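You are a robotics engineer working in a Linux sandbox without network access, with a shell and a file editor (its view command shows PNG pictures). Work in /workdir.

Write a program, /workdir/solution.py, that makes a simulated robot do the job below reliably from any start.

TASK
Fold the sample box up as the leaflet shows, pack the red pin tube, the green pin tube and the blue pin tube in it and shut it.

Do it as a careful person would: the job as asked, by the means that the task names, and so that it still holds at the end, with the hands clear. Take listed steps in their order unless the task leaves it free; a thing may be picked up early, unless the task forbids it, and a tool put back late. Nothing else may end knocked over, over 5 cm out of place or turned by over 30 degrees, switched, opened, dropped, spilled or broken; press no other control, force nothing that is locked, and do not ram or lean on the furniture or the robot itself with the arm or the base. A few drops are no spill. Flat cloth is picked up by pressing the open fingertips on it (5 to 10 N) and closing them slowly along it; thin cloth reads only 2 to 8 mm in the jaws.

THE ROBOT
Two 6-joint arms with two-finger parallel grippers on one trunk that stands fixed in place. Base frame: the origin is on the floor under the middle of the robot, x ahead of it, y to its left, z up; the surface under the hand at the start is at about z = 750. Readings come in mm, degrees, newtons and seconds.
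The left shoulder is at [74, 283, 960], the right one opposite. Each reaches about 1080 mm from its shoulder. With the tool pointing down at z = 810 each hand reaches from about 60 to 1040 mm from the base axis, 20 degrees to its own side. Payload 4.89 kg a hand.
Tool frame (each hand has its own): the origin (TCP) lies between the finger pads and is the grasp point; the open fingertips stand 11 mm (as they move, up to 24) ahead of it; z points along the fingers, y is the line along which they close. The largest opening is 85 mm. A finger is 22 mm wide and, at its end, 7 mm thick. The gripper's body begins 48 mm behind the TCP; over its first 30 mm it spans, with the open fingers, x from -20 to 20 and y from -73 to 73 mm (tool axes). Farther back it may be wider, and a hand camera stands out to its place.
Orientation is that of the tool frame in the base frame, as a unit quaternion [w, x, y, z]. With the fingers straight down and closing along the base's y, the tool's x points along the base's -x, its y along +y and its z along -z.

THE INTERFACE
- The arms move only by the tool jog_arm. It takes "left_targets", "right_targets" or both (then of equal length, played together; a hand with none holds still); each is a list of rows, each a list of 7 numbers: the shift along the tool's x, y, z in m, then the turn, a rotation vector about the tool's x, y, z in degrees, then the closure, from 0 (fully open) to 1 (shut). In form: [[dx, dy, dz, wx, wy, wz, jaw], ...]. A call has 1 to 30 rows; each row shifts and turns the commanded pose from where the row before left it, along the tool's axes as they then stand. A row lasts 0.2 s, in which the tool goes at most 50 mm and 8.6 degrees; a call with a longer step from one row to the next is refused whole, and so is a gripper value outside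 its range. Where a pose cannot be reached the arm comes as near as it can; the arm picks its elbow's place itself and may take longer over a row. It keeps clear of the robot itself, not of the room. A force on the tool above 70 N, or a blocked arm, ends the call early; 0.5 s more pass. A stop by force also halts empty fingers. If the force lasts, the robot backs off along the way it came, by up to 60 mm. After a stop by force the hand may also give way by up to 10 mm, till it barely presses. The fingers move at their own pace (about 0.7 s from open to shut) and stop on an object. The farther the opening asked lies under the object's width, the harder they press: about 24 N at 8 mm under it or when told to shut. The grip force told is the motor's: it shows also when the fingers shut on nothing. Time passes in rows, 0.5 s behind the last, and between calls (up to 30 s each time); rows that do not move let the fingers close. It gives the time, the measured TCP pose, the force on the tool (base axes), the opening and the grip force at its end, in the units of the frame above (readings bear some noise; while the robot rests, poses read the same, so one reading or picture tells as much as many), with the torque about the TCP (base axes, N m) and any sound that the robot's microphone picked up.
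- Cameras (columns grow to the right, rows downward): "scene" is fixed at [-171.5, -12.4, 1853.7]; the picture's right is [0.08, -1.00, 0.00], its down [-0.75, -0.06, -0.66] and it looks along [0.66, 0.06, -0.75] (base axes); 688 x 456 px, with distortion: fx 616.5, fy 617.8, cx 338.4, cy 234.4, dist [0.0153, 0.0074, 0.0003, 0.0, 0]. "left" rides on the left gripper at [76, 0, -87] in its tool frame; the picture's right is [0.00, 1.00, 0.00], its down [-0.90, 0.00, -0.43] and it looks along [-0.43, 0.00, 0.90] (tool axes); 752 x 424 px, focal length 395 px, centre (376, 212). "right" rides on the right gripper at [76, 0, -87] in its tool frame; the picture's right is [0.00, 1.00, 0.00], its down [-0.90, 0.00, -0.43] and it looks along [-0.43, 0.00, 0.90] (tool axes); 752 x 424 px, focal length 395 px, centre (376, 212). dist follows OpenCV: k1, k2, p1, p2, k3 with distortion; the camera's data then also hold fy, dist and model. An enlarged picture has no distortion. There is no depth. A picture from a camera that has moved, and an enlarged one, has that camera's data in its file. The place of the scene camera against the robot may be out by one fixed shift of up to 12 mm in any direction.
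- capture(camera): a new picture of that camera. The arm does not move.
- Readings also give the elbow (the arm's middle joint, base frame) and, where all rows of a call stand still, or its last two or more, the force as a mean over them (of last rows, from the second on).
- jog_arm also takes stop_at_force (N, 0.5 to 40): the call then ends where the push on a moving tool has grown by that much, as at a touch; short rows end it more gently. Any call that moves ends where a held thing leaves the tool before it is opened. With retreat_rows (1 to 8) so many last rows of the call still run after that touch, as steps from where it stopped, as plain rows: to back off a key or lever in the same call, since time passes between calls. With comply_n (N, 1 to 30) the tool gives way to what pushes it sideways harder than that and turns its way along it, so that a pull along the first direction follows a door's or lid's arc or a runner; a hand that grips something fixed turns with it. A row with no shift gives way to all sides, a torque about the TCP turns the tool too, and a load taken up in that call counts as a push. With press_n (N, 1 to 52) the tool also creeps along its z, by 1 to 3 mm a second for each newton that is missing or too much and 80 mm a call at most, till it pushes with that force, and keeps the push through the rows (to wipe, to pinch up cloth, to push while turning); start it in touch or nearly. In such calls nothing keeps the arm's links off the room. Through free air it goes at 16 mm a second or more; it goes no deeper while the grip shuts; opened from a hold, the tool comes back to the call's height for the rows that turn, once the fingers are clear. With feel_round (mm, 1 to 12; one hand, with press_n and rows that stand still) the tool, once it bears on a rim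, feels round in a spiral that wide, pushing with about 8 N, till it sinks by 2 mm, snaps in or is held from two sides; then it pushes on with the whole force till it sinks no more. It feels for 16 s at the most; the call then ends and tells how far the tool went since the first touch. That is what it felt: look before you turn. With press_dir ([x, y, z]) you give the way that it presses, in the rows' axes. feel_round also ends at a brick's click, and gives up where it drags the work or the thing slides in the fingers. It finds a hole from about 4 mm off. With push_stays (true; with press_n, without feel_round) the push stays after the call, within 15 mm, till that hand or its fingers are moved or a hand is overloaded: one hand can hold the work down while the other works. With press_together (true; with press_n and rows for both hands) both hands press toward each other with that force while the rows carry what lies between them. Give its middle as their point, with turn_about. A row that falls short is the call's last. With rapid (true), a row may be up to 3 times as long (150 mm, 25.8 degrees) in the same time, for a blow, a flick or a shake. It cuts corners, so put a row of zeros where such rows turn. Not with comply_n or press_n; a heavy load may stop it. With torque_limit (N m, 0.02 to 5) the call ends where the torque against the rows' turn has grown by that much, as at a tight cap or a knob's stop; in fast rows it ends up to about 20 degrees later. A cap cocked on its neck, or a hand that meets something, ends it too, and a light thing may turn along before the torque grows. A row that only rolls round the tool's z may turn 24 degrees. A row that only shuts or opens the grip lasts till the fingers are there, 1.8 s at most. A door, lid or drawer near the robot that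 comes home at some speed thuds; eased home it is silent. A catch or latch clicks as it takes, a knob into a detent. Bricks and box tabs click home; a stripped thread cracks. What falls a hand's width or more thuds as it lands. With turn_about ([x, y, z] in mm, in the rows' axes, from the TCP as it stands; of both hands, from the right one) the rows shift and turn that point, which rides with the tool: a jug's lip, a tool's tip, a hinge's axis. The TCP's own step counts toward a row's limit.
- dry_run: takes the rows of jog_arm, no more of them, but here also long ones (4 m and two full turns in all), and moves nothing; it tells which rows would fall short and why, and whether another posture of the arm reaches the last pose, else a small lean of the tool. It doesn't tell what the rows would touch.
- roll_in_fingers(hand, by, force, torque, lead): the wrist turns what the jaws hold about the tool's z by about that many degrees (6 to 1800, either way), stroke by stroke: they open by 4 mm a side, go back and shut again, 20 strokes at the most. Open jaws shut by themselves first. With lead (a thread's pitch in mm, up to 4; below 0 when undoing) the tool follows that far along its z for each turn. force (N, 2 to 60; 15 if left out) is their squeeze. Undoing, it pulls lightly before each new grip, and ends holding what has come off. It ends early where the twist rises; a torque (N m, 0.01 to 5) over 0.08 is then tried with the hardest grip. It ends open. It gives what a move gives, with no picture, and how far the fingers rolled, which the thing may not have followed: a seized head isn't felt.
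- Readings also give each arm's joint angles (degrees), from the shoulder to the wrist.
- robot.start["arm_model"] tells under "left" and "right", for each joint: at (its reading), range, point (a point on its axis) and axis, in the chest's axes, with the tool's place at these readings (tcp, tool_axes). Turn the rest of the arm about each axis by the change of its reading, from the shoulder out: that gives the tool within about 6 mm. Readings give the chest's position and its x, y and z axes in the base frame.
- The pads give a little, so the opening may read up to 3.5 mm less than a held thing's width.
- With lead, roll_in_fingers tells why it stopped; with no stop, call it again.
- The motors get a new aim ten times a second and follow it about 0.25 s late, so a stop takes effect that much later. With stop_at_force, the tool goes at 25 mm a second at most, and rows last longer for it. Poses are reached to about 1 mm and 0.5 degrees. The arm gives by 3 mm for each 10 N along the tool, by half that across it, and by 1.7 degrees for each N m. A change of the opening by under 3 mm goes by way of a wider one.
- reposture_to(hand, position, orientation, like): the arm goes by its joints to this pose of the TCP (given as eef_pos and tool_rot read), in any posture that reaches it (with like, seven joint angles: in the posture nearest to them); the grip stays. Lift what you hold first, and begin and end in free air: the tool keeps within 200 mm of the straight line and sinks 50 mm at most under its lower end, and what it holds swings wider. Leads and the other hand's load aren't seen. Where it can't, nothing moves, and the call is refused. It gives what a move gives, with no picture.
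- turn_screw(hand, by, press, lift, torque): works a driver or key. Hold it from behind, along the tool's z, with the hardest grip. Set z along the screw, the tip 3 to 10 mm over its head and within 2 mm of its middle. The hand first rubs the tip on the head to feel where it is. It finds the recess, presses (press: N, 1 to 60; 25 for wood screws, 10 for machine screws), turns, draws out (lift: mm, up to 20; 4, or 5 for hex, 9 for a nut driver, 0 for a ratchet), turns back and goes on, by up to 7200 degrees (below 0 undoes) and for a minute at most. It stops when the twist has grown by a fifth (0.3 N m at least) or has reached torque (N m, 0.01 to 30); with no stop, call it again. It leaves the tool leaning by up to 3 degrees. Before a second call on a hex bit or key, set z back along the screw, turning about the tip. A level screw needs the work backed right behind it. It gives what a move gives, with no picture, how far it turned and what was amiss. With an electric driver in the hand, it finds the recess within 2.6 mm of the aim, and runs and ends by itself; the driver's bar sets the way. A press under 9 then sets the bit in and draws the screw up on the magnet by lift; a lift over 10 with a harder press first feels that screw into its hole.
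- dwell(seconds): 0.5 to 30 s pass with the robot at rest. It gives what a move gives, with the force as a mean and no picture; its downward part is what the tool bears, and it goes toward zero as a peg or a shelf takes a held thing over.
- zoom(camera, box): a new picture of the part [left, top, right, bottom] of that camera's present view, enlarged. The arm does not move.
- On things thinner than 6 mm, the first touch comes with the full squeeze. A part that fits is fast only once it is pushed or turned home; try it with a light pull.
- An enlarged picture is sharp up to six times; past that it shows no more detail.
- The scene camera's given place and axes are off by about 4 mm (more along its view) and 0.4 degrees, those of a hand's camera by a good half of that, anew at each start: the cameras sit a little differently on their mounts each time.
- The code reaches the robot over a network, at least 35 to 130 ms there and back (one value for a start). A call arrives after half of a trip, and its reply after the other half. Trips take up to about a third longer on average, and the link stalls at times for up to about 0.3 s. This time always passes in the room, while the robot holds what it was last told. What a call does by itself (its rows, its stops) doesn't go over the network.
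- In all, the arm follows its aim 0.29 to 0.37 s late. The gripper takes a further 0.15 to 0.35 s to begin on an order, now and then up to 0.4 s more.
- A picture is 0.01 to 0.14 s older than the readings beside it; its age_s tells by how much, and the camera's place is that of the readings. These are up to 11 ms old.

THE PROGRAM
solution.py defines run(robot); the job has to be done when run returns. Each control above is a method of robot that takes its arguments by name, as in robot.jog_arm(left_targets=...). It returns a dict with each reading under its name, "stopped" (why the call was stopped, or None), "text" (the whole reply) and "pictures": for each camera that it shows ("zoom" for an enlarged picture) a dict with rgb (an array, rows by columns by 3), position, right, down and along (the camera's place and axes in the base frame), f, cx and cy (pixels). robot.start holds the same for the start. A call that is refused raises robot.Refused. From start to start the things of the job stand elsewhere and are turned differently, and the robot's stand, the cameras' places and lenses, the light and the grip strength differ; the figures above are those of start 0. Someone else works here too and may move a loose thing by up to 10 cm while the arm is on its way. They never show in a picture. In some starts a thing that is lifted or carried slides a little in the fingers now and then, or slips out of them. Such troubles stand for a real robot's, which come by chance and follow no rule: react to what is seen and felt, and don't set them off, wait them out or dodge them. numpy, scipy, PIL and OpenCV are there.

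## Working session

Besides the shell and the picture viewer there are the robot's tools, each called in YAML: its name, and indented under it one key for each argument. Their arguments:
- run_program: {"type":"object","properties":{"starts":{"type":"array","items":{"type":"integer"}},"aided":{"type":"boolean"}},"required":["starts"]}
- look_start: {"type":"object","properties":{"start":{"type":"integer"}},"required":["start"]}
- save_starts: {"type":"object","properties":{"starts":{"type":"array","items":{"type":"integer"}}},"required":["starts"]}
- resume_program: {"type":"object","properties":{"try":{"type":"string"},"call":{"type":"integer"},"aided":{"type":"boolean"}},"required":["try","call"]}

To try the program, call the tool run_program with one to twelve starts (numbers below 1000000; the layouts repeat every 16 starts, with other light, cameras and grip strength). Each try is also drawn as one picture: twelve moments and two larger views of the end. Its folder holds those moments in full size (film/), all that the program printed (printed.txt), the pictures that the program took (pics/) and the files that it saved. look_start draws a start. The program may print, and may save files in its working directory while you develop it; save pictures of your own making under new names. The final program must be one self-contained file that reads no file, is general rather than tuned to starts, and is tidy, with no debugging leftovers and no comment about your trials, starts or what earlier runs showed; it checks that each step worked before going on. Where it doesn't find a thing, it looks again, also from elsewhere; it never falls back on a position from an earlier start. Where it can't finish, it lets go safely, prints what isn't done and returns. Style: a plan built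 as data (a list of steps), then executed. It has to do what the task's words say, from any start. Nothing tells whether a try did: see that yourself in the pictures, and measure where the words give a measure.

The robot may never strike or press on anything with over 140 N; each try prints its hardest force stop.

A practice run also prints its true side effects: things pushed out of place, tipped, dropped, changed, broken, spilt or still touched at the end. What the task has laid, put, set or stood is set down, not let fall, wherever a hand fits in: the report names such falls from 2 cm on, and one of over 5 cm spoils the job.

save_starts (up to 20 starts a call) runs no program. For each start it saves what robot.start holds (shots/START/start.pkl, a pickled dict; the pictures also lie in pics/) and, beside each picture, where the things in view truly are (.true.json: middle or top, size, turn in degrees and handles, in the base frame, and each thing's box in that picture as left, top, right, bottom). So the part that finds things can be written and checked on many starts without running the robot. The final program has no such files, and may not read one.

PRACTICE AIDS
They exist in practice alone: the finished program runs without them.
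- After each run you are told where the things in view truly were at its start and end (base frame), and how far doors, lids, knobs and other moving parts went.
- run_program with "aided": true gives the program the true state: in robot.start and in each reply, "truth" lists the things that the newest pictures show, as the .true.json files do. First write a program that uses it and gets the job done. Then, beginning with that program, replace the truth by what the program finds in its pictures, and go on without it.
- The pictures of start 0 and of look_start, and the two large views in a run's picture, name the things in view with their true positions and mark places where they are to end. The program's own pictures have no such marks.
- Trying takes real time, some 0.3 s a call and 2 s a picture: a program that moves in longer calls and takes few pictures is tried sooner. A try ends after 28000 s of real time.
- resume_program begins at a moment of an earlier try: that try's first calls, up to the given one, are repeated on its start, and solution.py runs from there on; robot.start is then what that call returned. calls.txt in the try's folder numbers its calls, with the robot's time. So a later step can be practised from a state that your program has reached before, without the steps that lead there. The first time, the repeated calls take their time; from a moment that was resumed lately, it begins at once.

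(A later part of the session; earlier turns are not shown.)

```bash
cd /workdir/dev; cat l; ./l 061_start72 399 470; echo; ./l 061_start72 730 830; echo; ./l 061_start73 452 520; echo; ./l 061_start66 320 420; grep -h "^   !\|^   >" ../runs/061*/log.txt | sed -E 's/[0-9]+//g' | cut -c1-90 | sed 's/\[\[.*//' | sort | uniq -c | sort -rn | head -20
```

```text
#!/usr/bin/env python3
import sys,glob,re
d=sorted(glob.glob('/workdir/runs/'+sys.argv[1]))[-1]; t=open(d+'/log.txt').read()
t=re.sub(r'\n      err',' err',t); t=re.sub(r'(?m)^(not )?done:.*\n','',t); t=re.sub(r'np.float64|array| cpu0\.\d|True ','',t); t=re.sub(r' +',' ',t).replace('[ ','[').replace('. ',' ').replace('.]',']')
if len(sys.argv)>2: t=t[max(0,t.find(sys.argv[2])-8):]
if len(sys.argv)>3: t=t[:t.find(sys.argv[3])]
print('\n'.join(l[:200] for l in t.splitlines()))
k
 look 399 t808 [696.3 145.8 -49.8] FW93 WT73 IW102 RS85 RFE94 RBE93 LS90 LFE86 LBE94 cpu9.0
## 399 pack the red pin tube
 tube 404 red [616.5 -148.7 750 ] -47 in box [173.5 -251 ] None
 tube 420 red [696.7 138.5 753 ] -50 in box [5.8 -4.4] None
 packed 19.9 [('r', ([6.5, -3.4]), (0.1), {})]
 look 428 t857 [696.4 145.7 -49.8] FW93 WT73 IW102 RS85 RFE94 RBE93 LS90 LFE86 LBE94
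 tube 433 red [696.7 138.4 753 ] -50 in box [5.7 -4.5] None
 tube 451 red [691.4 142.9 753 ] -50 in box [-1.1 -5.7] None
 packed 20.0 [('r', ([-0.8, -4.3]), (0.2), {})]
 look 461 t900 [696.5 145.6 -49.8] FW93 WT73 IW102 RS85 RFE94 RBE93 LS90 LFE86 LBE94
## 461 push the red pin tube to the front
 tube 478 red [680.9 133.6 753 ] -50 in box [-0.9 -19.7] None
 packed 20.0 [('r', ([-0.7, -18.1]), (-0.2), {})]
 look 488 t943 [696.4 145.9 -49.8] FW93 WT73 IW102 RS85 RFE94 RBE93 LS90 LFE86 LBE94
## 488 pack the green pin tube
 tube 493 green [828.4 -151.9 750 ] 133 in box [312.7 -91.2] None
 tube 509 green [717.2 165.1 753 ] 131 in box [-1.3 28.2] None
 packed 20.0 [('r', ([0.3, -18.5]), (-0.2), {}), ('g', ([-1 , 29.5]), (0.5), {})]
 look 519 t986 [696.4 145.8 -49.8] FW93 WT73 IW102 RS85 RFE94 RBE93 LS90 LFE86 LBE94
## 519 push the green pin tube to the front
 tube 532 green [697 146.5 753 ] 130 in box [-0.2 0.9] None
 packed 20.0 [('r', ([1.8, -18.6]), (1.1), {}), ('g', ([-0.8, 4.5]), (-0.0), {})]
 look 540 t1022 [696.3 145.6 -49.8] FW93 WT73 IW102 RS85 RFE94 RBE93 LS90 LFE86 LBE94
## 540 pack the blue pin tube
 tube 545 blue [717.7 -151.2 750 ] 151 in box [240.4 -175.3] None
 tube 561 blue [728.8 173.7 753 ] 131 in box [-0.4 43 ] None
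 packed 20.0 [('r', ([2.8, -20.5]), (1.7), {}), ('g', ([-0.7, 3.5]), (-0.2), {}), ('b', ([-1.1, 45.1]), (0.8), {})]
 look 571 t1069 [696.5 145.8 -49.8] FW93 WT73 IW102 RS85 RFE94 RBE93 LS90 LFE86 LBE94
## 571 push the blue pin tube to the front
 tube 586 blue [714.8 161.9 753 ] 132 in box [-0.5 24.3] None
 packed 20.0 [('r', ([2.2, -19 ]), (1.5), {}), ('g', ([-0.6, 4.5]), (0.4), {}), ('b', ([-1 , 27.8]), (1.6), {})]
 look 594 t1106 [696.8 146 -49.8] FW93 WT73 IW102 RS85 RFE94 RBE93 LS90 LFE86 LBE94
## 594 push in the right back ear
 look 611 t1138 [696.6 145.8 -49.8] FW93 WT73 IW102 RS91 RFE94 RBE96 LS90 LFE86 LBE94 cpu3.1
## 611 push in the left back ear
 look 628 t1171 [696.3 145.8 -49.8] FW93 WT73 IW102 RS91 RFE94 RBE96 LS90 LFE86 LBE128 cpu4.1
## 628 fold up the left wing
## 628 bring the lid within reach of both hands
 look 647 t1207 [606.6 -14.8 -47.1] FW93 WT73 IW102 RS91 RFE94 RBE96 LS90 LFE86 LBE128
## 647 fold up the left wing
 cast 46 left [30 155 4] lean -60 15
 look 677 t1273 [610.9 -18.2 -47 ] FW93 WT73 IW102 RS91 RFE94 RBE96 LS90 LFE86 LBE128 LW96 cpu3.3
## 677 fold up the right wing
 cast 46 right [-30 155 4] lean -120 15
 look 703 t1342 [611.2 -18.1 -47.2] FW93 WT73 IW102 RS91 RFE94 RBE96 RW96 LS90 LFE86 LBE128 LW96 cpu4.3
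## 703 fold up the flap
 cast 42 left [-0 125 6] lean -100 40
 look 732 t1411 [610.7 -18.6 -47 ] FW93 WT73 IW102 F56 RS91 RFE94 RBE96 RW96 LS90 LFE86 LBE128 LW96 cpu3.7
## 732 raise the lid
 cast 36 left [0 -53 44] lean -100 40
 look 759 t1475 [610.5 -18.7 -47 ] FW93 WT73 IW102 BW24 L45 F48 RS91 RFE94 RBE96 RW98 LS90 LFE86 LBE128 LW92 cpu17.6
 cast 36 left [-0 -53 44] lean -100 40
 look 784 t1554 [611.2 -18.5 -47.1] FW93 WT73 IW102 BW26 L43 F52 RS91 RFE94 RBE96 RW92 LS90 LFE86 LBE128 LW94 cpu13.5
## 784 shut the lid with its wings and flap inside
 cast 42 left [0 -53 44] lean -120 40
 look 820 t1644 [611.8 -18.8 -47.1] FW93 WT73 IW102 BW87 L96 F87 RS91 RFE94 RBE96 RW92 LS90 LFE86 LBE128 LW94 cpu1.1

## 1 find the blank, the leaflet and the tubes
 look 33 t52 [818.8 150.7 -17.2] 
 look 39 t58 [818.9 150.9 -17.3] 
## 39 feel how far the table reaches
 ! 43 stopped in row 5 (left hand): the force on the tool changed by as much as was asked; the commanded pose now li [[0.1, 0.5, 0.1], [0.0, 0.5, -0.3]]
 ! 48 stopped in row 6 (left hand): the force on the tool changed by as much as was asked; the commanded pose now li [[0.5, 1.0, 1.1], [0.4, 0.8, 0.7]]
 dry 52 left hand would fall short: row 7, 8, 9, 10, 11, 12, 13, 14 (row 7: the arm would meet the other arm; short by 40.0 mm and 2.0 degrees; another postur
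 look 61 t91 [818.7 151 -17.3] 
## 61 fold up the first side
 cast 45 left [23 -0 5] lean -80 27
 cast 45 left [23 -0 5] lean -80 27
 look 87 t167 [825.1 148.5 -17.3] LS88 LFE-14 LBE-12 cpu6.2
## 87 fold up the second side
## 87 bring the tray within reach of both hands
 tube 92 red [557.4 3.9 750 ] -25 in box [-212.4 -217.8] None
 tube 109 red [616.3 -149 750 ] -47 in box [-110.6 -346.3] None
 tube 112 green [687.2 32.9 750 ] 137 in box [-97.1 -151.5] None
 tube 127 green [828.5 -151.6 750 ] 133 in box [92.7 -285.5] None
 look 137 t245 [825.5 148.9 -17.4] LS88 LFE-14 LBE-12
 look 154 t278 [685.6 116.4 -46.8] LS88 LFE-14 LBE-12
## 154 fold up the second side
 cast 50 right [-39 -0 4] lean 120 15
 look 184 t355 [686.5 116.2 -46.8] RS84 RBE3 LS88 LFE-14 LBE-12 cpu5.5
## 184 fold in the right front ear
 cast 45 right [-40 25 5] lean 100 27
 look 210 t403 [685 140.9 -49.1] RS69 RFE96 RBE3 LS88 LFE-14 LBE-12 cpu3.5
## 210 fold in the right back ear
 cast 42 left [-40 -25 6] lean -100 40
 look 234 t454 [685.1 141.7 -49.2] RS81 RFE96 RBE93 LS88 LFE-14 LBE-12 cpu3.2
## 234 fold in the left front ear
 cast 18 left [40 0 4] lean -20 15
 look 256 t498 [685.6 141.4 -49.2] RS81 RFE96 RBE93 LS85 LFE84 LBE-12 cpu3.2
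## 256 fold in the left back ear
 cast 35 left [40 -25 4] lean 0 15
 look 276 t537 [686.3 141.7 -49.2] RS81 RFE96 RBE93 LS84 LFE84 LBE95 cpu3.8
## 276 straighten the left side
 cast 50 left [39 -0 4] lean 0 15
 look 298 t580 [686.8 141.8 -49.2] RS81 RFE96 RBE93 LS90 LFE86 LBE94 cpu7.1
## 298 straighten the right side
 cast 50 right [-39 0 4] lean 120 15
 look 326 t636 [687.4 142.3 -49.3] RS85 RFE94 RBE93 LS90 LFE86 LBE94 cpu7.3
## 326 stand the front wall up
 cast 50 right [0 15 4] lean 40 15
 look 359 t720 [689.6 142 -49.9] FW36 WT24 IW27 RS85 RFE94 RBE93 LS90 LFE86 LBE94 cpu6.8
## 359 roll the front wall over the ears and lock its tabs
 cast 35 right [-25 46 6] lean 120 40
 ridge 375 opening 11.5 [-76 -53 49] 22
 > 381 heard: click, click
 look 399 t808 [696.3 145.8 -49.8] FW93 WT73 IW102 RS85 RFE94 RBE93 LS90 LFE86 LBE94 cpu9.0
## 399 pack the red pin tube
 tube 404 red [616.5 -148.7 750 ] -47 in box [173.5 -251 ] None
 tube 420 red [696.7 138.5 753 ] -50 in box [5.8 -4.4] None
 packed 19.9 [('r', ([6.5, -3.4]), (0.1), {})]
 look 428 t857 [696.4 145.7 -49.8] FW93 WT73 IW102 RS85 RFE94 RBE93 LS90 LFE86 LBE94
 tube 433 red [696.7 138.4 753 ] -50 in box [5.7 -4.5] None
 tube 451 red [691.4 142.9 753 ] -50 in box [-1.1 -5.7] None
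 packed 20.0 [('r', ([-0.8, -4.3]), (0.2), {})]
 look 461 t900 [696.5 145.6 -49.8] FW93 WT73 IW102 RS85 RFE94 RBE93 LS90 LFE86 LBE94
## 461 push the red pin tube to the front
 tube 478 red [680.9 133.6 753 ] -50 in box [-0.9 -19.7] None
 packed 20.0 [('r', ([-0.7, -18.1]), (-0.2), {})]
 look 488 t943 [696.4 145.9 -49.8] FW93 WT73 IW102 RS85 RFE94 RBE93 LS90 LFE86 LBE94
## 488 pack the green pin tube
 tube 493 green [828.4 -151.9 750 ] 133 in box [312.7 -91.2] None
 tube 509 green [717.2 165.1 753 ] 131 in box [-1.3 28.2] None
 packed 20.0 [('r', ([0.3, -18.5]), (-0.2), {}), ('g', ([-1 , 29.5]), (0.5), {})]
 look 519 t986 [696.4 145.8 -49.8] FW93 WT73 IW102 RS85 RFE94 RBE93 LS90 LFE86 LBE94
## 519 push the green pin tube to the front
 tube 532 green [697 146.5 753 ] 130 in box [-0.2 0.9] None
 packed 20.0 [('r', ([1.8, -18.6]), (1.1), {}), ('g', ([-0.8, 4.5]), (-0.0), {})]
 look 540 t1022 [696.3 145.6 -49.8] FW93 WT73 IW102 RS85 RFE94 RBE93 LS90 LFE86 LBE94
## 540 pack the blue pin tube
 tube 545 blue [717.7 -151.2 750 ] 151 in box [240.4 -175.3] None
 tube 561 blue [728.8 173.7 753 ] 131 in box [-0.4 43 ] None
 packed 20.0 [('r', ([2.8, -20.5]), (1.7), {}), ('g', ([-0.7, 3.5]), (-0.2), {}), ('b', ([-1.1, 45.1]), (0.8), {})]
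 look 571 t1069 [696.5 145.8 -49.8] FW93 WT73 IW102 RS85 RFE94 RBE93 LS90 LFE86 LBE94
## 571 push the blue pin tube to the front
 tube 586 blue [714.8 161.9 753 ] 132 in box [-0.5 24.3] None
 packed 20.0 [('r', ([2.2, -19 ]), (1.5), {}), ('g', ([-0.6, 4.5]), (0.4), {}), ('b', ([-1 , 27.8]), (1.6), {})]
 look 594 t1106 [696.8 146 -49.8] FW93 WT73 IW102 RS85 RFE94 RBE93 LS90 LFE86 LBE94
## 594 push in the right back ear
 look 611 t1138 [696.6 145.8 -49.8] FW93 WT73 IW102 RS91 RFE94 RBE96 LS90 LFE86 LBE94 cpu3.1
## 611 push in the left back ear
 look 628 t1171 [696.3 145.8 -49.8] FW93 WT73 IW102 RS91 RFE94 RBE96 LS90 LFE86 LBE128 cpu4.1
## 628 fold up the left wing
## 628 bring the lid within reach of both hands
 look 647 t1207 [606.6 -14.8 -47.1] FW93 WT73 IW102 RS91 RFE94 RBE96 LS90 LFE86 LBE128
## 647 fold up the left wing
 cast 46 left [30 155 4] lean -60 15
 look 677 t1273 [610.9 -18.2 -47 ] FW93 WT73 IW102 RS91 RFE94 RBE96 LS90 LFE86 LBE128 LW96 cpu3.3
## 677 fold up the right wing
 cast 46 right [-30 155 4] lean -120 15
 look 703 t1342 [611.2 -18.1 -47.2] FW93 WT73 IW102 RS91 RFE94 RBE96 RW96 LS90 LFE86 LBE128 LW96 cpu4.3
## 703 fold up the flap
 cast 42 left [-0 125 6] lean -100 40
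 look 732 t1411 [610.7 -18.6 -47 ] FW93 WT73 IW102 F56 RS91 RFE94 RBE96 RW96 LS90 LFE86 LBE128 LW96 cpu3.7
## 732 raise the lid
 cast 36 left [0 -53 44] lean -100 40
 look 759 t1475 [610.5 -18.7 -47 ] FW93 WT73 IW102 BW24 L45 F48 RS91 RFE94 RBE96 RW98 LS90 LFE86 LBE128 LW92 cpu17.6
 cast 36 left [-0 -53 44] lean -100 40
 look 784 t1554 [611.2 -18.5 -47.1] FW93 WT73 IW102 BW26 L43 F52 RS91 RFE94 RBE96 RW92 LS90 LFE86 LBE128 LW94 cpu13.5
## 784 shut the lid with its wings and flap inside
 cast 42 left [0 -53 44] lean -120 40
 look 820 t1644 [611.8 -18.8 -47.1] FW93 WT73 IW102 BW87 L96 F87 RS91 RFE94 RBE96 RW92 LS90 LFE86 LBE128 LW94 cpu1.1

]
 look 452 t939 [699.8 133.1 -49.5] FW92 WT58 IW116 RS86 RFE86 RBE94 LS84 LFE86 LBE92
## 452 pack the blue pin tube
 tube 457 blue [543.7 -148.6 750 ] 27 in box [113.1 -301.6] None
 tube 474 blue [734.2 157.1 753 ] 131 in box [4 41.8] None
 packed 20.0 [('r', ([4.8, -20 ]), (2.4), {}), ('g', ([2.4, 3.6]), (0.7), {}), ('b', ([4.3, 43.9]), (0.3), {})]
 look 482 t991 [700 133.4 -49.6] FW92 WT58 IW116 RS86 RFE86 RBE94 LS84 LFE86 LBE92
 tube 487 blue [734.2 157.8 753 ] 131 in box [3.5 41.8] None
 tube 505 blue [731.5 161.2 753 ] 131 in box [-0.8 42 ] None
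 packed 19.9 [('r', ([4.7, -20.1]), (2.3), {}), ('g', ([2.2, 3.6]), (0.6), {}), ('b', ([-0.5, 44.2]), (0.3), {})]
 look 513 t1036 [700 133.3 -49.5] FW92 WT58 IW116 RS86 RFE86 RBE94 LS84 LFE86 LBE92
## 513 push the blue pin tube to the front
 tube 526 blue [720.5 151.5 753 ] 130 in box [-0.6 27.4] None
 packed 19.9 [('r', ([4.1, -19.4]), (2.0), {}), ('g', ([2.4, 3.6]), (0.9), {}), ('b', ([-0.5, 29.8]), (-0.2), {})]
 look 534 t1071 [699.9 133.4 -49.6] FW92 WT58 IW116 RS86 RFE86 RBE94 LS84 LFE86 LBE92
## 534 push in the right back ear
 look 551 t1103 [700.1 133.3 -49.6] FW92 WT58 IW116 RS91 RFE86 RBE94 LS84 LFE86 LBE92 cpu3.9
## 551 push in the left back ear
 look 566 t1136 [700 133.3 -49.5] FW92 WT58 IW116 RS91 RFE86 RBE94 LS90 LFE86 LBE96 cpu4.1
## 566 fold up the left wing
## 566 bring the lid within reach of both hands
 look 583 t1171 [590 19 -48.6] FW92 WT58 IW116 RS91 RFE86 RBE94 LS90 LFE86 LBE96
## 583 fold up the left wing
 cast 46 left [30 155 4] lean -60 15
 look 613 t1240 [594.5 16.6 -48.4] FW92 WT58 IW116 RS91 RFE86 RBE94 LS90 LFE86 LBE96 LW94 cpu2.5
## 613 fold up the right wing
 cast 46 right [-30 155 4] lean -120 15
 look 635 t1305 [595.1 16.6 -48.5] FW92 WT58 IW116 RS91 RFE86 RBE94 RW97 LS90 LFE86 LBE96 LW94 cpu3.2
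## 635 fold up the flap
 cast 42 left [0 125 6] lean -100 40
 look 664 t1378 [595.4 17.1 -48.5] FW92 WT58 IW116 F57 RS91 RFE86 RBE94 RW97 LS90 LFE86 LBE96 LW94 cpu3.7
## 664 raise the lid
 cast 36 left [0 -53 44] lean -100 40
 look 687 t1440 [595.3 16.5 -48.5] FW92 WT58 IW116 BW31 L38 F45 RS91 RFE86 RBE94 RW98 LS90 LFE86 LBE96 LW92 cpu16.3
## 687 shut the lid with its wings and flap inside
 cast 42 left [-0 -53 44] lean -120 40
 ! 706 stopped in row 4 (left hand): the held thing left the tool; the commanded pose is now the measured one [[0.4, 0.0, 0.3], [0.0, 0.6, -0.1]]
 look 722 t1533 [595.4 16.2 -48.5] FW92 WT58 IW116 BW87 L95 F87 RS91 RFE86 RBE94 RW98 LS90 LFE86 LBE96 LW92

## 1 find the blank, the leaflet and the tubes
 look 35 t58 [775.3 190.2 -91.9] 
 look 37 t58 [775.2 190.2 -91.9] 
## 37 feel how far the table reaches
 dry 39 left hand would fall short: row 15, 16, 17, 18 (row 15: the arm would meet the other arm; short by 27.0 mm and 1.0 degrees; another posture of the arm
 ! 43 stopped in row 6 (left hand): the force on the tool changed by as much as was asked; the commanded pose now li [[0.1, 0.1, 1.7], [-0.1, -0.1, 0.9]]
 dry 46 left hand would fall short: row 2, 3, 4, 5, 6, 7, 8, 9, 10, 11 (row 2: the arm would meet the other arm; short by 55.0 mm and 0.0 degrees; another pos
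 ! 51 stopped in row 6 (left hand): the force on the tool changed by as much as was asked; the commanded pose now li [[0.0, -0.6, 0.0], [-0.1, -0.3, -0.4]]
 ! 61 stopped in row 5 (right hand): the force on the tool changed by as much as was asked; the commanded pose now l [[0.4, -0.1, 0.2], [-0.8, 0.2, 1.4]]
 look 70 t122 [775.3 190.1 -91.9] 
## 70 fold up the first side
 cast 50 left [40 -0 4] lean 0 15
 cast 50 right [-39 0 4] lean 120 15
 cast 50 left [40 -0 4] lean 0 15
 look 98 t200 [777.1 188.2 -92.4] LS86 LFE-11 LBE-10 cpu6.5
## 98 fold up the second side
## 98 bring the tray within reach of both hands
 tube 103 green [723.6 -78.5 750 ] 93 in box [268.8 -42.3] None
 tube 118 green [769 -220.4 750 ] 0 in box [408.6 9.1] None
 look 126 t252 [777 188.2 -92.4] LS86 LFE-11 LBE-10
 look 143 t289 [694.7 102.1 -15.3] LS86 LFE-11 LBE-10
## 143 fold up the second side
 cast 35 left [-39 0 6] lean -100 40
 look 174 t364 [694.1 103.5 -14.9] RS84 LS86 LFE-11 LBE-10 cpu6.7
## 174 fold in the right front ear
 cast 41 right [-40 25 5] lean 100 27
 look 199 t413 [694.2 103.6 -14.9] RS82 RFE86 LS86 LFE-11 LBE-10 cpu2.5
## 199 fold in the right back ear
 cast 42 left [-40 -25 6] lean -100 40
 look 221 t464 [694.5 103.6 -14.9] RS80 RFE86 RBE96 LS86 LFE-11 LBE-10 cpu2.6
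## 221 fold in the left front ear
 cast 18 right [0 25 6] lean 60 40
 look 243 t513 [694.7 104 -15 ] RS80 RFE86 RBE96 LS86 LFE82 LBE-10 cpu3.0
## 243 fold in the left back ear
 cast 30 left [40 -25 4] lean 0 15
 look 269 t566 [695.3 104.3 -14.9] RS80 RFE86 RBE96 LS84 LFE82 LBE90 cpu2.9
## 269 straighten the left side
 cast 50 left [40 -0 4] lean -40 15
 look 289 t607 [697.7 104 -15.1] RS80 RFE86 RBE96 LS90 LFE82 LBE90 cpu7.4
## 289 straighten the right side
 cast 42 right [-40 -0 4] lean 120 15
 look 313 t664 [698.2 103.8 -15 ] RS86 RFE86 RBE94 LS90 LFE82 LBE90 cpu5.2
## 313 stand the front wall up
 cast 50 right [0 15 4] lean 20 15
 look 344 t748 [700.2 105.2 -15.3] FW42 WT24 IW18 RS86 RFE86 RBE94 LS90 LFE82 LBE90 cpu7.5
## 344 roll the front wall over the ears and lock its tabs
 cast 34 right [-25 46 6] lean 120 40
 ridge 360 opening 9.3 [-76 -53 49] 21
 look 391 t851 [709.9 127.3 -14.9] FW54 WT38 IW74 RS86 RFE86 RBE94 LS90 LFE82 LBE90 cpu8.7
 cast 35 right [-25 46 6] lean 120 40
 ridge 408 opening 9.3 [-76 -53 49] 22
 > 418 heard: click, click
 look 440 t951 [713.4 129.2 -14.6] FW92 WT63 IW110 RS86 RFE86 RBE94 LS90 LFE82 LBE90 cpu7.9
## 440 pack the red pin tube
 tube 445 red [646.1 -186.6 750 ] 78 in box [14.4 -322.5] None
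 tube 462 red [712.6 121.6 753 ] 165 in box [1.1 -7.6] None
 packed 20.5 [('r', ([0.8, -5.4]), (0.1), {})]
 look 470 t1009 [713.2 129.2 -14.6] FW92 WT63 IW110 RS86 RFE86 RBE94 LS90 LFE82 LBE90
## 470 push the red pin tube to the front
 tube 485 red [708.5 107.5 753 ] 166 in box [0.9 -22.3] None
 packed 20.5 [('r', ([0.5, -20 ]), (0.2), {})]
 look 493 t1045 [713.2 129.4 -14.6] FW92 WT63 IW110 RS86 RFE86 RBE94 LS90 LFE82 LBE90
## 493 pack the green pin tube
 tube 498 green [769.4 -220.2 750 ] 0 in box [142.5 -324.1] None
 tube 516 green [719.7 152.6 753 ] -15 in box [0.4 24.1] None
 packed 20.0 [('r', ([0.3, -20.4]), (0.7), {}), ('g', ([0 , 26.2]), (-0.0), {})]
 look 524 t1092 [713.4 129.3 -14.6] FW92 WT63 IW110 RS86 RFE86 RBE94 LS90 LFE82 LBE90
## 524 push the green pin tube to the front
 tube 537 green [713.3 131.8 753 ] -15 in box [-0.7 2.4] None
 packed 20.0 [('r', ([1.1, -17.3]), (0.9), {}), ('g', ([-0.1, 4.5]), (-0.6), {})]
 look 545 t1131 [713.1 129.3 -14.6] FW92 WT63 IW110 RS86 RFE86 RBE94 LS90 LFE82 LBE90
## 545 pack the blue pin tube
 tube 550 blue [834.7 -150.7 750 ] -166 in box [188.4 -240.3] None
 tube 566 blue [724.7 166.7 753 ] 166 in box [1.8 39.1] None
 packed 19.9 [('r', ([0.6, -21.2]), (0.3), {}), ('g', ([1.3, 0.5]), (0.1), {}), ('b', ([1.5, 41.2]), (0.4), {})]
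 look 576 t1177 [713.4 129.4 -14.6] FW92 WT63 IW110 RS86 RFE86 RBE94 LS90 LFE82 LBE90
## 576 push the blue pin tube to the front
 tube 589 blue [720.7 153.9 753 ] 165 in box [1 25.5] None
 packed 19.9 [('r', ([1.3, -18.9]), (0.2), {}), ('g', ([3.5, 1.2]), (0.8), {}), ('b', ([2 , 27.1]), (-0.5), {})]
 look 597 t1214 [713.2 129.3 -14.6] FW92 WT63 IW110 RS86 RFE86 RBE94 LS90 LFE82 LBE90
## 597 push in the right back ear
 look 612 t1243 [713.3 129.3 -14.6] FW92 WT63 IW110 RS90 RFE86 RBE94 LS90 LFE82 LBE90 cpu3.0
## 612 push in the left back ear
 look 629 t1278 [713.1 129.5 -14.6] FW92 WT63 IW110 RS90 RFE86 RBE94 LS91 LFE82 LBE90 cpu2.3
## 629 fold up the left wing
## 629 bring the lid within reach of both hands
 look 646 t1314 [693.5 -31.7 -0.3] FW92 WT63 IW110 RS90 RFE86 RBE94 LS91 LFE82 LBE90
## 646 fold up the left wing
 cast 46 left [30 155 5] lean -60 27
 look 670 t1372 [697.2 -32.3 -0.2] FW92 WT63 IW110 RS90 RFE86 RBE94 LS91 LFE82 LBE90 LW96 cpu3.6
## 670 fold up the right wing
 cast 39 left [-30 155 5] lean -120 27
 look 703 t1458 [697.2 -31.3 -0.2] FW92 WT63 IW110 RS90 RFE86 RBE94 RW98 LS91 LFE82 LBE90 LW96 cpu3.3
## 703 fold up the flap
 cast 42 left [0 126 6] lean -100 40
 look 734 t1534 [698.4 -34.4 -0.5] FW92 WT63 IW110 F60 RS90 RFE86 RBE94 RW98 LS91 LFE82 LBE90 LW96 cpu3.8
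## 734 raise the lid
 cast 36 left [0 -53 44] lean -80 40
 look 757 t1588 [699.2 -34.6 -0.5] FW92 WT63 IW110 BW36 L31 F61 RS90 RFE86 RBE94 RW94 LS91 LFE82 LBE90 LW94 cpu10.2
## 757 shut the lid with its wings and flap inside
 cast 42 left [-0 -53 44] lean -120 40
 ! 775 stopped in row 6 (left hand): the held thing left the tool; the commanded pose is now the measured one [[-0.4, 0.6, 0.2], [-0.1, 0.4, -0.6]]
 look 792 t1678 [699.4 -41.1 -0.4] FW92 WT63 IW110 BW87 L97 F87 RS90 RFE86 RBE94 RW94 LS91 LFE82 LBE90 LW94
     34    !  stopped in row  (left hand): the force on the tool changed by as much as was asked; 
     12    >  heard: click, click
      8    !  stopped in row  (left hand): the held thing left the tool; the commanded pose is now
      5    !  stopped in row  (right hand): the force on the tool changed by as much as was asked;
      4    !  stopped in row  (right hand): the held thing left the tool; the commanded pose is no
```

View /workdir/runs/061_start72/film.png

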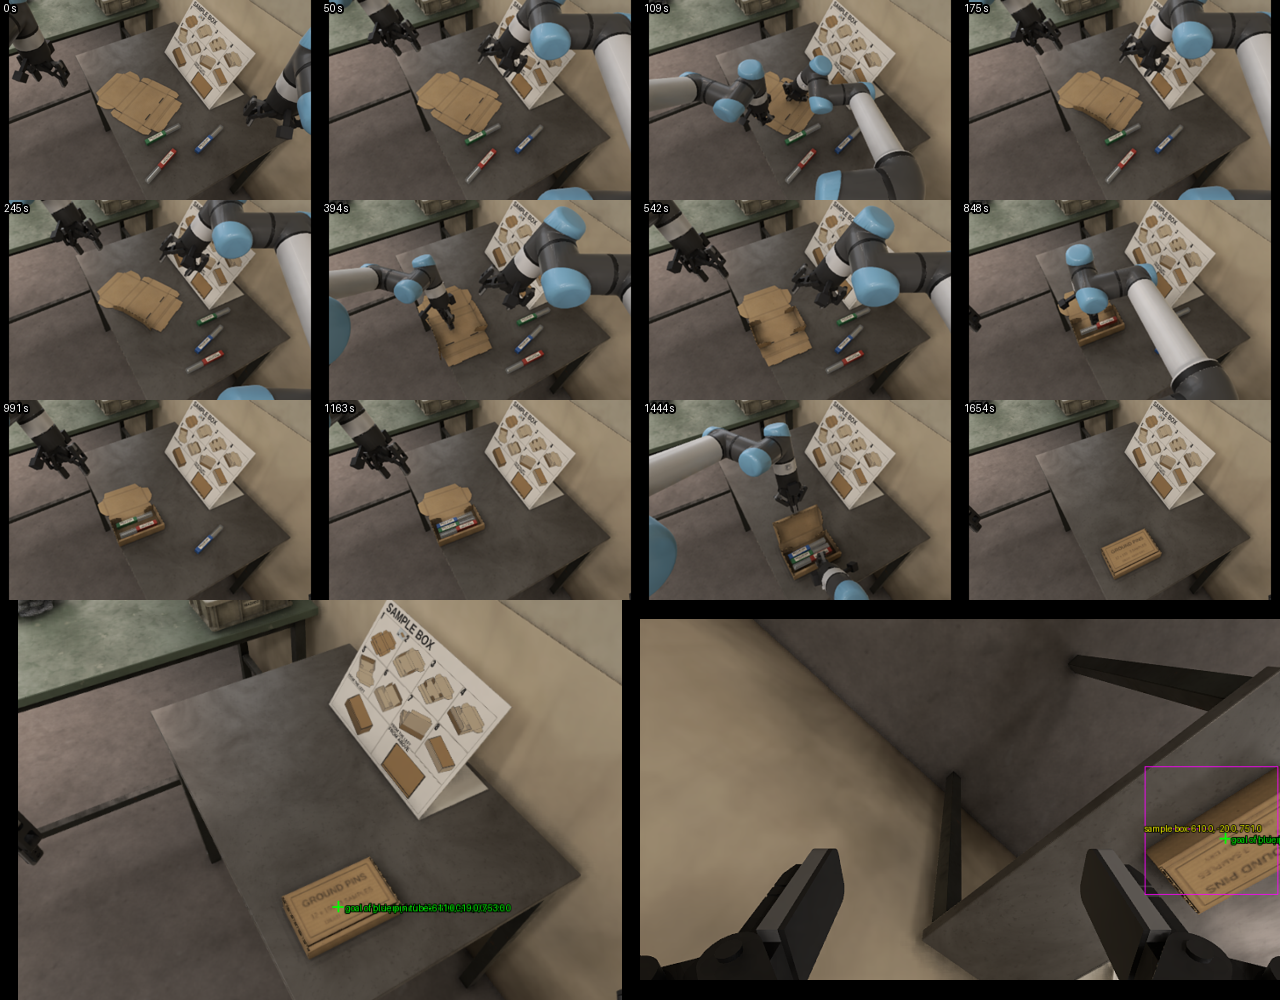

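```bash
cd /workdir/dev; cat > mg.py <<'E'
import sys,glob,re,collections
R=collections.defaultdict(list)
keys={'fold up the first side':'LS RS','fold up the second side':'LS RS','fold in the right front ear':'RFE','fold in the right back ear':'RBE','fold in the left front ear':'LFE','fold in the left back ear':'LBE','straighten the left side':'LS','straighten the right side':'RS','stand the front':'FW','roll the':'FW+WT+IW','push in the right back ear':'RBE','push in the left back ear':'LBE','fold up the left wing':'LW','fold up the right wing':'RW','fold up the flap':'F','raise the lid':'BW BW+L F','shut the':'BW+L'}
for g in sys.argv[1:]:
  for d in sorted(glob.glob('/workdir/runs/'+g)):
    t=open(d+'/log.txt').read()
    for blk in t.split('## ')[1:]:
        L=blk.splitlines(); name=L[0].split(' ',1)[1]
        for k,v in keys.items():
            if name.startswith(k):
                for l in L:
                    if l.strip().startswith('look') and 'True' in l:
                        A={a:int(b) for a,b in re.findall(r' ([A-Z]+)(-?\d+)',l)}
                        for q in v.split():
                            x=sum(A.get(a,0) for a in q.split('+'))
                            if x: R[k,q].append(x)
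for k,v in R.items(): print(k,*sorted(v))
E
python3 mg.py '057*' '061*'; grep -h packed ../runs/061*/log.txt | python3 -c "
import sys,re
for l in sys.stdin:
    m=re.findall(r\"\('(\w)', array\(\[\s*([-\d.]+)\s*,\s*([-\d.]+)\s*\]\), np.float64\(([-\d.]+)\)\",l)
    if len(m)==3 and float(m[2][2])<33: print(' '.join(f'{a}({x},{y},{t})' for a,x,y,t in m))
"
```

```text
('fold up the first side', 'LS') 84 84 84 84 84 86 86 86 86 86 86 86 86 86 86 86 86 87 87 87 88
('fold up the second side', 'LS') 84 84 84 84 84 86 86 86 86 86 86 86 86 86 86 86 86 87 87 87 88 88 88 90
('fold up the second side', 'RS') 83 84 84 84 84 84 86 86 86 86 86 86 86 86 86 87 87 87 87 87 88 88 88 88
('fold in the right front ear', 'RFE') 81 82 82 82 82 84 84 84 84 84 84 84 84 84 84 85 85 86 86 86 86 86 86 96
('fold in the right back ear', 'RBE') 92 92 92 92 93 94 94 94 94 94 94 94 94 94 94 94 94 94 94 94 94 95 96 96
('fold in the left front ear', 'LFE') 81 81 82 82 82 84 84 84 84 84 84 84 84 84 86 86 86 86 86 86 86 86 86 86
('fold in the left back ear', 'LBE') 88 89 90 90 90 90 90 90 90 90 91 92 92 92 92 92 92 92 94 94 94 94 94 95
('straighten the left side', 'LS') 82 84 85 86 86 86 86 86 88 88 88 88 88 88 88 88 88 88 88 88 90 90 90 90
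('straighten the right side', 'RS') 82 84 85 85 85 86 86 86 86 86 86 86 86 86 86 88 88 88 88 88 88 88 88 90
('stand the front', 'FW') 36 39 39 39 40 40 42 42 42 44 44 44 44 45 45 45 46 46 46 46 48 48 48 48
('roll the', 'FW+WT+IW') 166 265 265 266 266 266 266 266 267 267 267 268 268 268 268 268 268 268 268 268 269 269 269 269 269
('push in the right back ear', 'RBE') 92 92 93 94 94 94 94 94 94 95 95 96 96 96 96 96 96 96 96 97 97 98 98 99
('push in the left back ear', 'LBE') 90 90 93 94 96 114 120 120 123 124 126 126 126 126 126 127 128 128 128 128 128 130 131 134
('fold up the left wing', 'LW') 90 92 94 94 94 94 94 94 94 94 94 95 95 95 95 95 96 96 96 96 96 96 96 96
('fold up the right wing', 'RW') 90 94 94 95 96 96 96 96 97 97 98 98 98 98 98 98 98 98 98 98 98 99 99 99
('fold up the flap', 'F') 42 44 46 46 47 48 48 52 52 52 54 54 54 54 56 56 56 57 57 57 58 58 60 62
('raise the lid', 'BW') 24 26 27 31 32 32 33 34 36 36 36 36 36 38 40 42 42 43 43 44 45 46 46 48 50
('raise the lid', 'BW+L') 63 63 63 63 64 65 65 65 65 66 66 66 67 69 69 69 70 70 71 72 72 72 72 73 75
('raise the lid', 'F') 30 34 37 40 43 44 45 48 48 48 48 52 52 54 56 56 56 56 56 56 58 58 60 60 61 63
('shut the', 'BW+L') 165 165 165 165 179 180 181 181 181 181 182 182 182 182 182 182 182 182 183 183 183 183 183 183 183 184 184
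('fold up the first side', 'RS') 84 86 87
r(3.3,-17.2,0.6) g(4.9,2.8,2.4) b(-2.3,27.3,-1.3)
r(-0.9,-18.4,0.8) g(4.9,3.2,0.9) b(0.2,27.4,1.0)
r(1.3,-18.9,0.2) g(3.5,1.2,0.8) b(2.,27.1,-0.5)
r(1.9,-20.,1.8) g(-1.1,3.4,0.3) b(3.1,28.,0.7)
r(-0.,-19.9,0.1) g(3.5,-0.7,1.2) b(0.5,25.5,0.8)
r(-1.4,-18.8,0.6) g(2.1,0.7,1.8) b(1.3,25.8,-1.3)
r(5.5,-19.2,1.4) g(0.3,2.,1.0) b(0.1,27.5,-0.2)
r(7.1,-20.6,1.7) g(1.5,2.5,0.5) b(1.4,25.2,0.7)
r(2.2,-19.,1.5) g(-0.6,4.5,0.4) b(-1.,27.8,1.6)
r(4.1,-19.4,2.0) g(2.4,3.6,0.9) b(-0.5,29.8,-0.2)
r(-1.1,-19.9,0.8) g(3.9,0.7,1.4) b(-3.5,24.2,0.5)
r(0.7,-18.6,0.8) g(-0.5,3.2,1.0) b(0.2,26.5,-0.9)
```

```bash
cd /workdir/dev; grep -h packed ../runs/060*/log.txt | sed -E 's/np.float64|array//g; s/ +/ /g' | awk '/\x27b\x27/' | cut -c1-200 | head -40; grep -H "look.*BW[0-9]* L" ../runs/05[57]*/log.txt ../runs/061*/log.txt | grep -v "BW87\|BW7" | sed -E 's/.*runs.(.*).log.txt.*(BW[0-9]+ L[0-9]+ F[0-9]+).*/\1 \2/' | paste - - - -
```

```text
 packed 20.0 [('r', ([ 5.1, -20. ]), (0.3), ([ 3.6, -20.2])), ('g', ([2.1, 1.5]), (0.4), ([1.4, 0.2])), ('b', ([ 2.7, 42.6]), (0.4), ([ 3.5, 41.2]))]
 packed 20.0 [('r', ([ 4.9, -19.3]), (-0.0), ([ 3.6, -20.2])), ('g', ([3.4, 1.6]), (1.2), ([1.4, 0.2])), ('b', ([ 2.8, 29.3]), (0.1), ([ 3.3, 27.6]))]
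 packed 19.9 [('r', ([ -0.6, -18.2]), (-0.7), ([ 0.3, -19.8])), ('g', ([0., 3.]), (-0.8), ([0., 0.])), ('b', ([-2.7, 43.2]), (-0.8), ([ 0. , 40.3]))]
 packed 19.9 [('r', ([ -0.6, -17.7]), (-0.7), ([ 0.3, -19.8])), ('g', ([0.4, 2.8]), (-0.5), ([0., 0.])), ('b', ([-2.4, 28.9]), (1.4), ([-0.4, 25.5]))]
 packed 20.3 [('r', ([ 0.8, -20.5]), (-0.5), ([ 1.4, -20.5])), ('g', ([0.5, 1.7]), (-0.2), ([0.6, 0.8])), ('b', ([ 1.5, 42.7]), (-0.2), ([ 2. , 42.2]))]
 packed 20.3 [('r', ([ 0.5, -19.8]), (-0.4), ([ 1.4, -20.5])), ('g', ([0.5, 2.1]), (0.1), ([0.6, 0.8])), ('b', ([ 0.5, 26.2]), (-1.0), ([ 0.9, 25. ]))]
 packed 19.8 [('r', ([ 1.8, -20.1]), (0.8), ([ 2. , -19.1])), ('g', ([-0.2, 0.9]), (0.4), ([-1.2, 0.7])), ('b', ([-2.8, 40.8]), (0.1), ([-2.6, 40.7]))]
 packed 19.8 [('r', ([ 2.1, -18.6]), (0.9), ([ 2. , -19.1])), ('g', ([2.3, 0.3]), (1.9), ([-1.2, 0.7])), ('b', ([-3. , 25.6]), (-0.3), ([-2.6, 25.2]))]
 packed 20.1 [('r', ([ -1.5, -18.9]), (-1.1), ([ -0.4, -17.7])), ('g', ([2. , 1.5]), (-0.6), ([0.4, 2.2])), ('b', ([-2.4, 42.4]), (-0.2), ([-2.2, 42.9]))]
 packed 20.1 [('r', ([ -1.3, -17.9]), (-0.7), ([ -0.5, -18.4])), ('g', ([4. , 0.7]), (0.7), ([0.6, 2.2])), ('b', ([-2.3, 25.2]), (0.0), ([-1.8, 25.1]))]
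 packed 20.0 [('r', ([ 4.3, -21.6]), (1.4), ([ 1.5, -21.2])), ('g', ([1.2, 1.7]), (0.2), ([1.3, 1.5])), ('b', ([-0.8, 41.8]), (-0.3), ([-0. , 41.1]))]
 packed 20.0 [('r', ([ 3., -22.]), (1.1), ([ 1.5, -20.6])), ('g', ([1. , 1.5]), (0.4), ([2. , 1.1])), ('b', ([-1.8, 24.3]), (-0.1), ([-0.6, 23.6]))]
 packed 19.9 [('r', ([ -1.8, -18.2]), (0.1), ([ -1.4, -18.4])), ('g', ([2.2, 2.5]), (0.2), ([0.7, 2.1])), ('b', ([-1.1, 44.1]), (0.3), ([-1.4, 43.8]))]
 packed 19.9 [('r', ([ -1.6, -18.3]), (0.2), ([ -1.4, -18.4])), ('g', ([3.7, 1.3]), (1.1), ([0.7, 2.1])), ('b', ([-1.1, 28.9]), (0.0), ([-1.4, 28.3]))]
 packed 20.1 [('r', ([ -2.3, -21. ]), (-0.1), ([ -0.4, -21.2])), ('g', ([0.4, 2. ]), (-0.8), ([0. , 1.4])), ('b', ([ 1.8, 42.8]), (0.3), ([ 2.2, 42.4]))]
 packed 20.1 [('r', ([ -2.1, -20.9]), (0.2), ([ -0.4, -21.2])), ('g', ([2.5, 0.2]), (0.7), ([0. , 1.4])), ('b', ([ 2.1, 24.1]), (0.6), ([ 3.2, 24. ]))]
 packed 19.9 [('r', ([ 4.6, -19.9]), (1.7), ([ 1.5, -19.4])), ('g', ([2.1, 4.1]), (0.1), ([3.1, 2.5])), ('b', ([-1.4, 44.6]), (-0.5), ([-0.4, 43.4]))]
 packed 19.9 [('r', ([ 4.7, -20.2]), (1.8), ([ 1.1, -18.4])), ('g', ([3.1, 2.7]), (1.0), ([2.9, 2.8])), ('b', ([-0.5, 24.3]), (1.5), ([-0.3, 23.3]))]
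 packed 19.9 [('r', ([ 5.6, -23.2]), (3.0), ([ 1.8, -22.6])), ('g', ([0.4, 0. ]), (0.6), ([ 0.7, -0.7])), ('b', ([ 1. , 40.4]), (0.2), ([ 0.7, 39.6]))]
 packed 19.9 [('r', ([ 5.2, -23. ]), (2.8), ([ 1.8, -22.6])), ('g', ([0.8, 0.2]), (1.0), ([ 0.7, -0.7])), ('b', ([ 0.6, 24.9]), (-0.1), ([ 1. , 24.1]))]
 packed 20.0 [('r', ([ 1.2, -22.5]), (1.5), ([ -2.4, -21.5])), ('g', ([-1.5, 1.1]), (0.1), ([-0.8, 0.6])), ('b', ([-1.9, 42.4]), (0.5), ([-1.5, 41.7]))]
 packed 20.0 [('r', ([ 1. , -21.6]), (1.0), ([ -2.4, -21.5])), ('g', ([-0.9, 2. ]), (0.9), ([-0.8, 0.6])), ('b', ([-1.6, 23.1]), (-0.1), ([-2. , 22.5]))]
055_start35 BW9 L27 F56	055_start35 BW8 L38 F48	055_start35 BW6 L40 F48	055_start38 BW42 L31 F36
055_start39 BW49 L15 F60	055_start40 BW32 L38 F47	055_start41 BW8 L29 F54	055_start41 BW9 L30 F56
055_start41 BW9 L30 F60	055_start42 BW30 L41 F44	055_start43 BW40 L27 F53	055_start45 BW4 L9 F57
055_start45 BW4 L18 F57	055_start45 BW4 L18 F57	055_start46 BW50 L18 F54	055_start47 BW43 L23 F53
055_start49 BW37 L31 F46	057_start48 BW46 L19 F60	057_start50 BW32 L39 F48	057_start51 BW36 L36 F40
057_start52 BW45 L27 F37	057_start53 BW46 L19 F52	057_start54 BW48 L17 F58	057_start57 BW38 L37 F30
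057_start58 BW44 L21 F56	057_start60 BW50 L13 F56	057_start61 BW42 L28 F43	057_start62 BW40 L30 F48
057_start63 BW42 L31 F34	061_start64 BW36 L36 F44	061_start65 BW43 L23 F56	061_start66 BW36 L31 F61
061_start67 BW43 L23 F56	061_start68 BW27 L36 F63	061_start69 BW36 L36 F48	061_start70 BW32 L34 F56
061_start71 BW33 L31 F60	061_start72 BW24 L45 F48	061_start72 BW26 L43 F52	061_start73 BW31 L38 F45
061_start74 BW36 L27 F58	061_start75 BW34 L29 F56		
```

```bash
cd /workdir; ls runs | head -8; ls runs/001*/pics | head -30; ls *.png 2>/dev/null; du -sh runs; df -h . | tail -1
```

```text
002_start9
003_start9
004_start9
005_start9
006_start9
007_start9
008_start9
009_start9
4.4G	runs
/dev/vda        252G  5.8G   76G   8% /ls: cannot access 'runs/001*/pics': No such file or directory
```

```bash
cd /workdir; ls -d runs/0[0-3]* | tr '\n' ' '; ls; ls runs/061_start72/pics | head -20; python3 - <<'E'
import cv2,glob,numpy as np
best=[]
for f in sorted(glob.glob('/workdir/runs/061_start7[0-5]/pics/*.png')):
    im=cv2.imread(f)
    if im is None or 'scene' in f: continue
    g=im.min(2); best.append((float(((g>135)).mean()),f))
print(sorted(best)[-8:])
E
```

```text
runs/002_start9 runs/003_start9 runs/004_start9 runs/005_start9 runs/006_start9 runs/007_start9 runs/008_start9 runs/009_start9 runs/010_start9 runs/011_start9 runs/012_start9 runs/013_start9 runs/014_start9 runs/015_start9 runs/016_start9 runs/017_start9 runs/018_start9 runs/019_start9 runs/020_start9 runs/021_start9 runs/022_start9 runs/023_start9 runs/024_start9 runs/025_start9 runs/026_start9 runs/027_start9 runs/028_start9 runs/029_start9 runs/030_start9 runs/031_start9 runs/032_start9 runs/033_start9 runs/034_start0 runs/034_start1 runs/034_start10 runs/034_start12 runs/034_start15 runs/034_start2 runs/034_start3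 runs/034_start4 runs/035_start0 runs/035_start10 runs/035_start2 runs/036_start2 runs/036_start5 runs/037_start14 runs/037_start2 runs/037_start6 runs/037_start7 runs/037_start8 runs/038_start2 runs/039_start7 NOTES.md
dev
pics
runs
shots
solution.py
src
start0
000_left.json
000_left.png
000_right.json
000_right.png
000_scene.json
000_scene.png
007_left.json
007_left.png
008_right.json
008_right.png
014_left.json
014_left.png
020_left.json
020_left.png
026_right.json
026_right.png
030_right.json
030_right.png
038_left.json
038_left.png
[(0.25838330489763145, '/workdir/runs/061_start74/pics/638_right.png'), (0.25950296065837014, '/workdir/runs/061_start74/pics/658_right.png'), (0.26442693697310315, '/workdir/runs/061_start74/pics/582_right.png'), (0.26481897330389403, '/workdir/runs/061_start74/pics/469_right.png'), (0.2659480379365717, '/workdir/runs/061_start74/pics/109_right.png'), (0.27083124247290247, '/workdir/runs/061_start74/pics/046_right.png'), (0.27429684363709356, '/workdir/runs/061_start74/pics/183_right.png'), (0.2787942844239261, '/workdir/runs/061_start74/pics/607_right.png')]
```

```bash
cd /workdir; ls pics | head -20
```

```text
(no output)
```

```bash
cd /workdir; ls runs/002_start9/pics | head -30; python3 - <<'E'
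import cv2
im=cv2.imread('/workdir/runs/061_start74/pics/046_right.png')
cv2.imwrite('/workdir/dev/v.png',cv2.resize(im,None,fx=1.8,fy=1.8,interpolation=cv2.INTER_CUBIC))
E
```

```text
000_left.json
000_left.png
000_right.json
000_right.png
000_scene.json
000_scene.png
001_zoom.json
001_zoom.png
002_zoom.json
002_zoom.png
003_zoom.json
003_zoom.png
004_zoom.json
004_zoom.png
005_zoom.json
005_zoom.png
006_zoom.json
006_zoom.png
007_zoom.json
007_zoom.png
```

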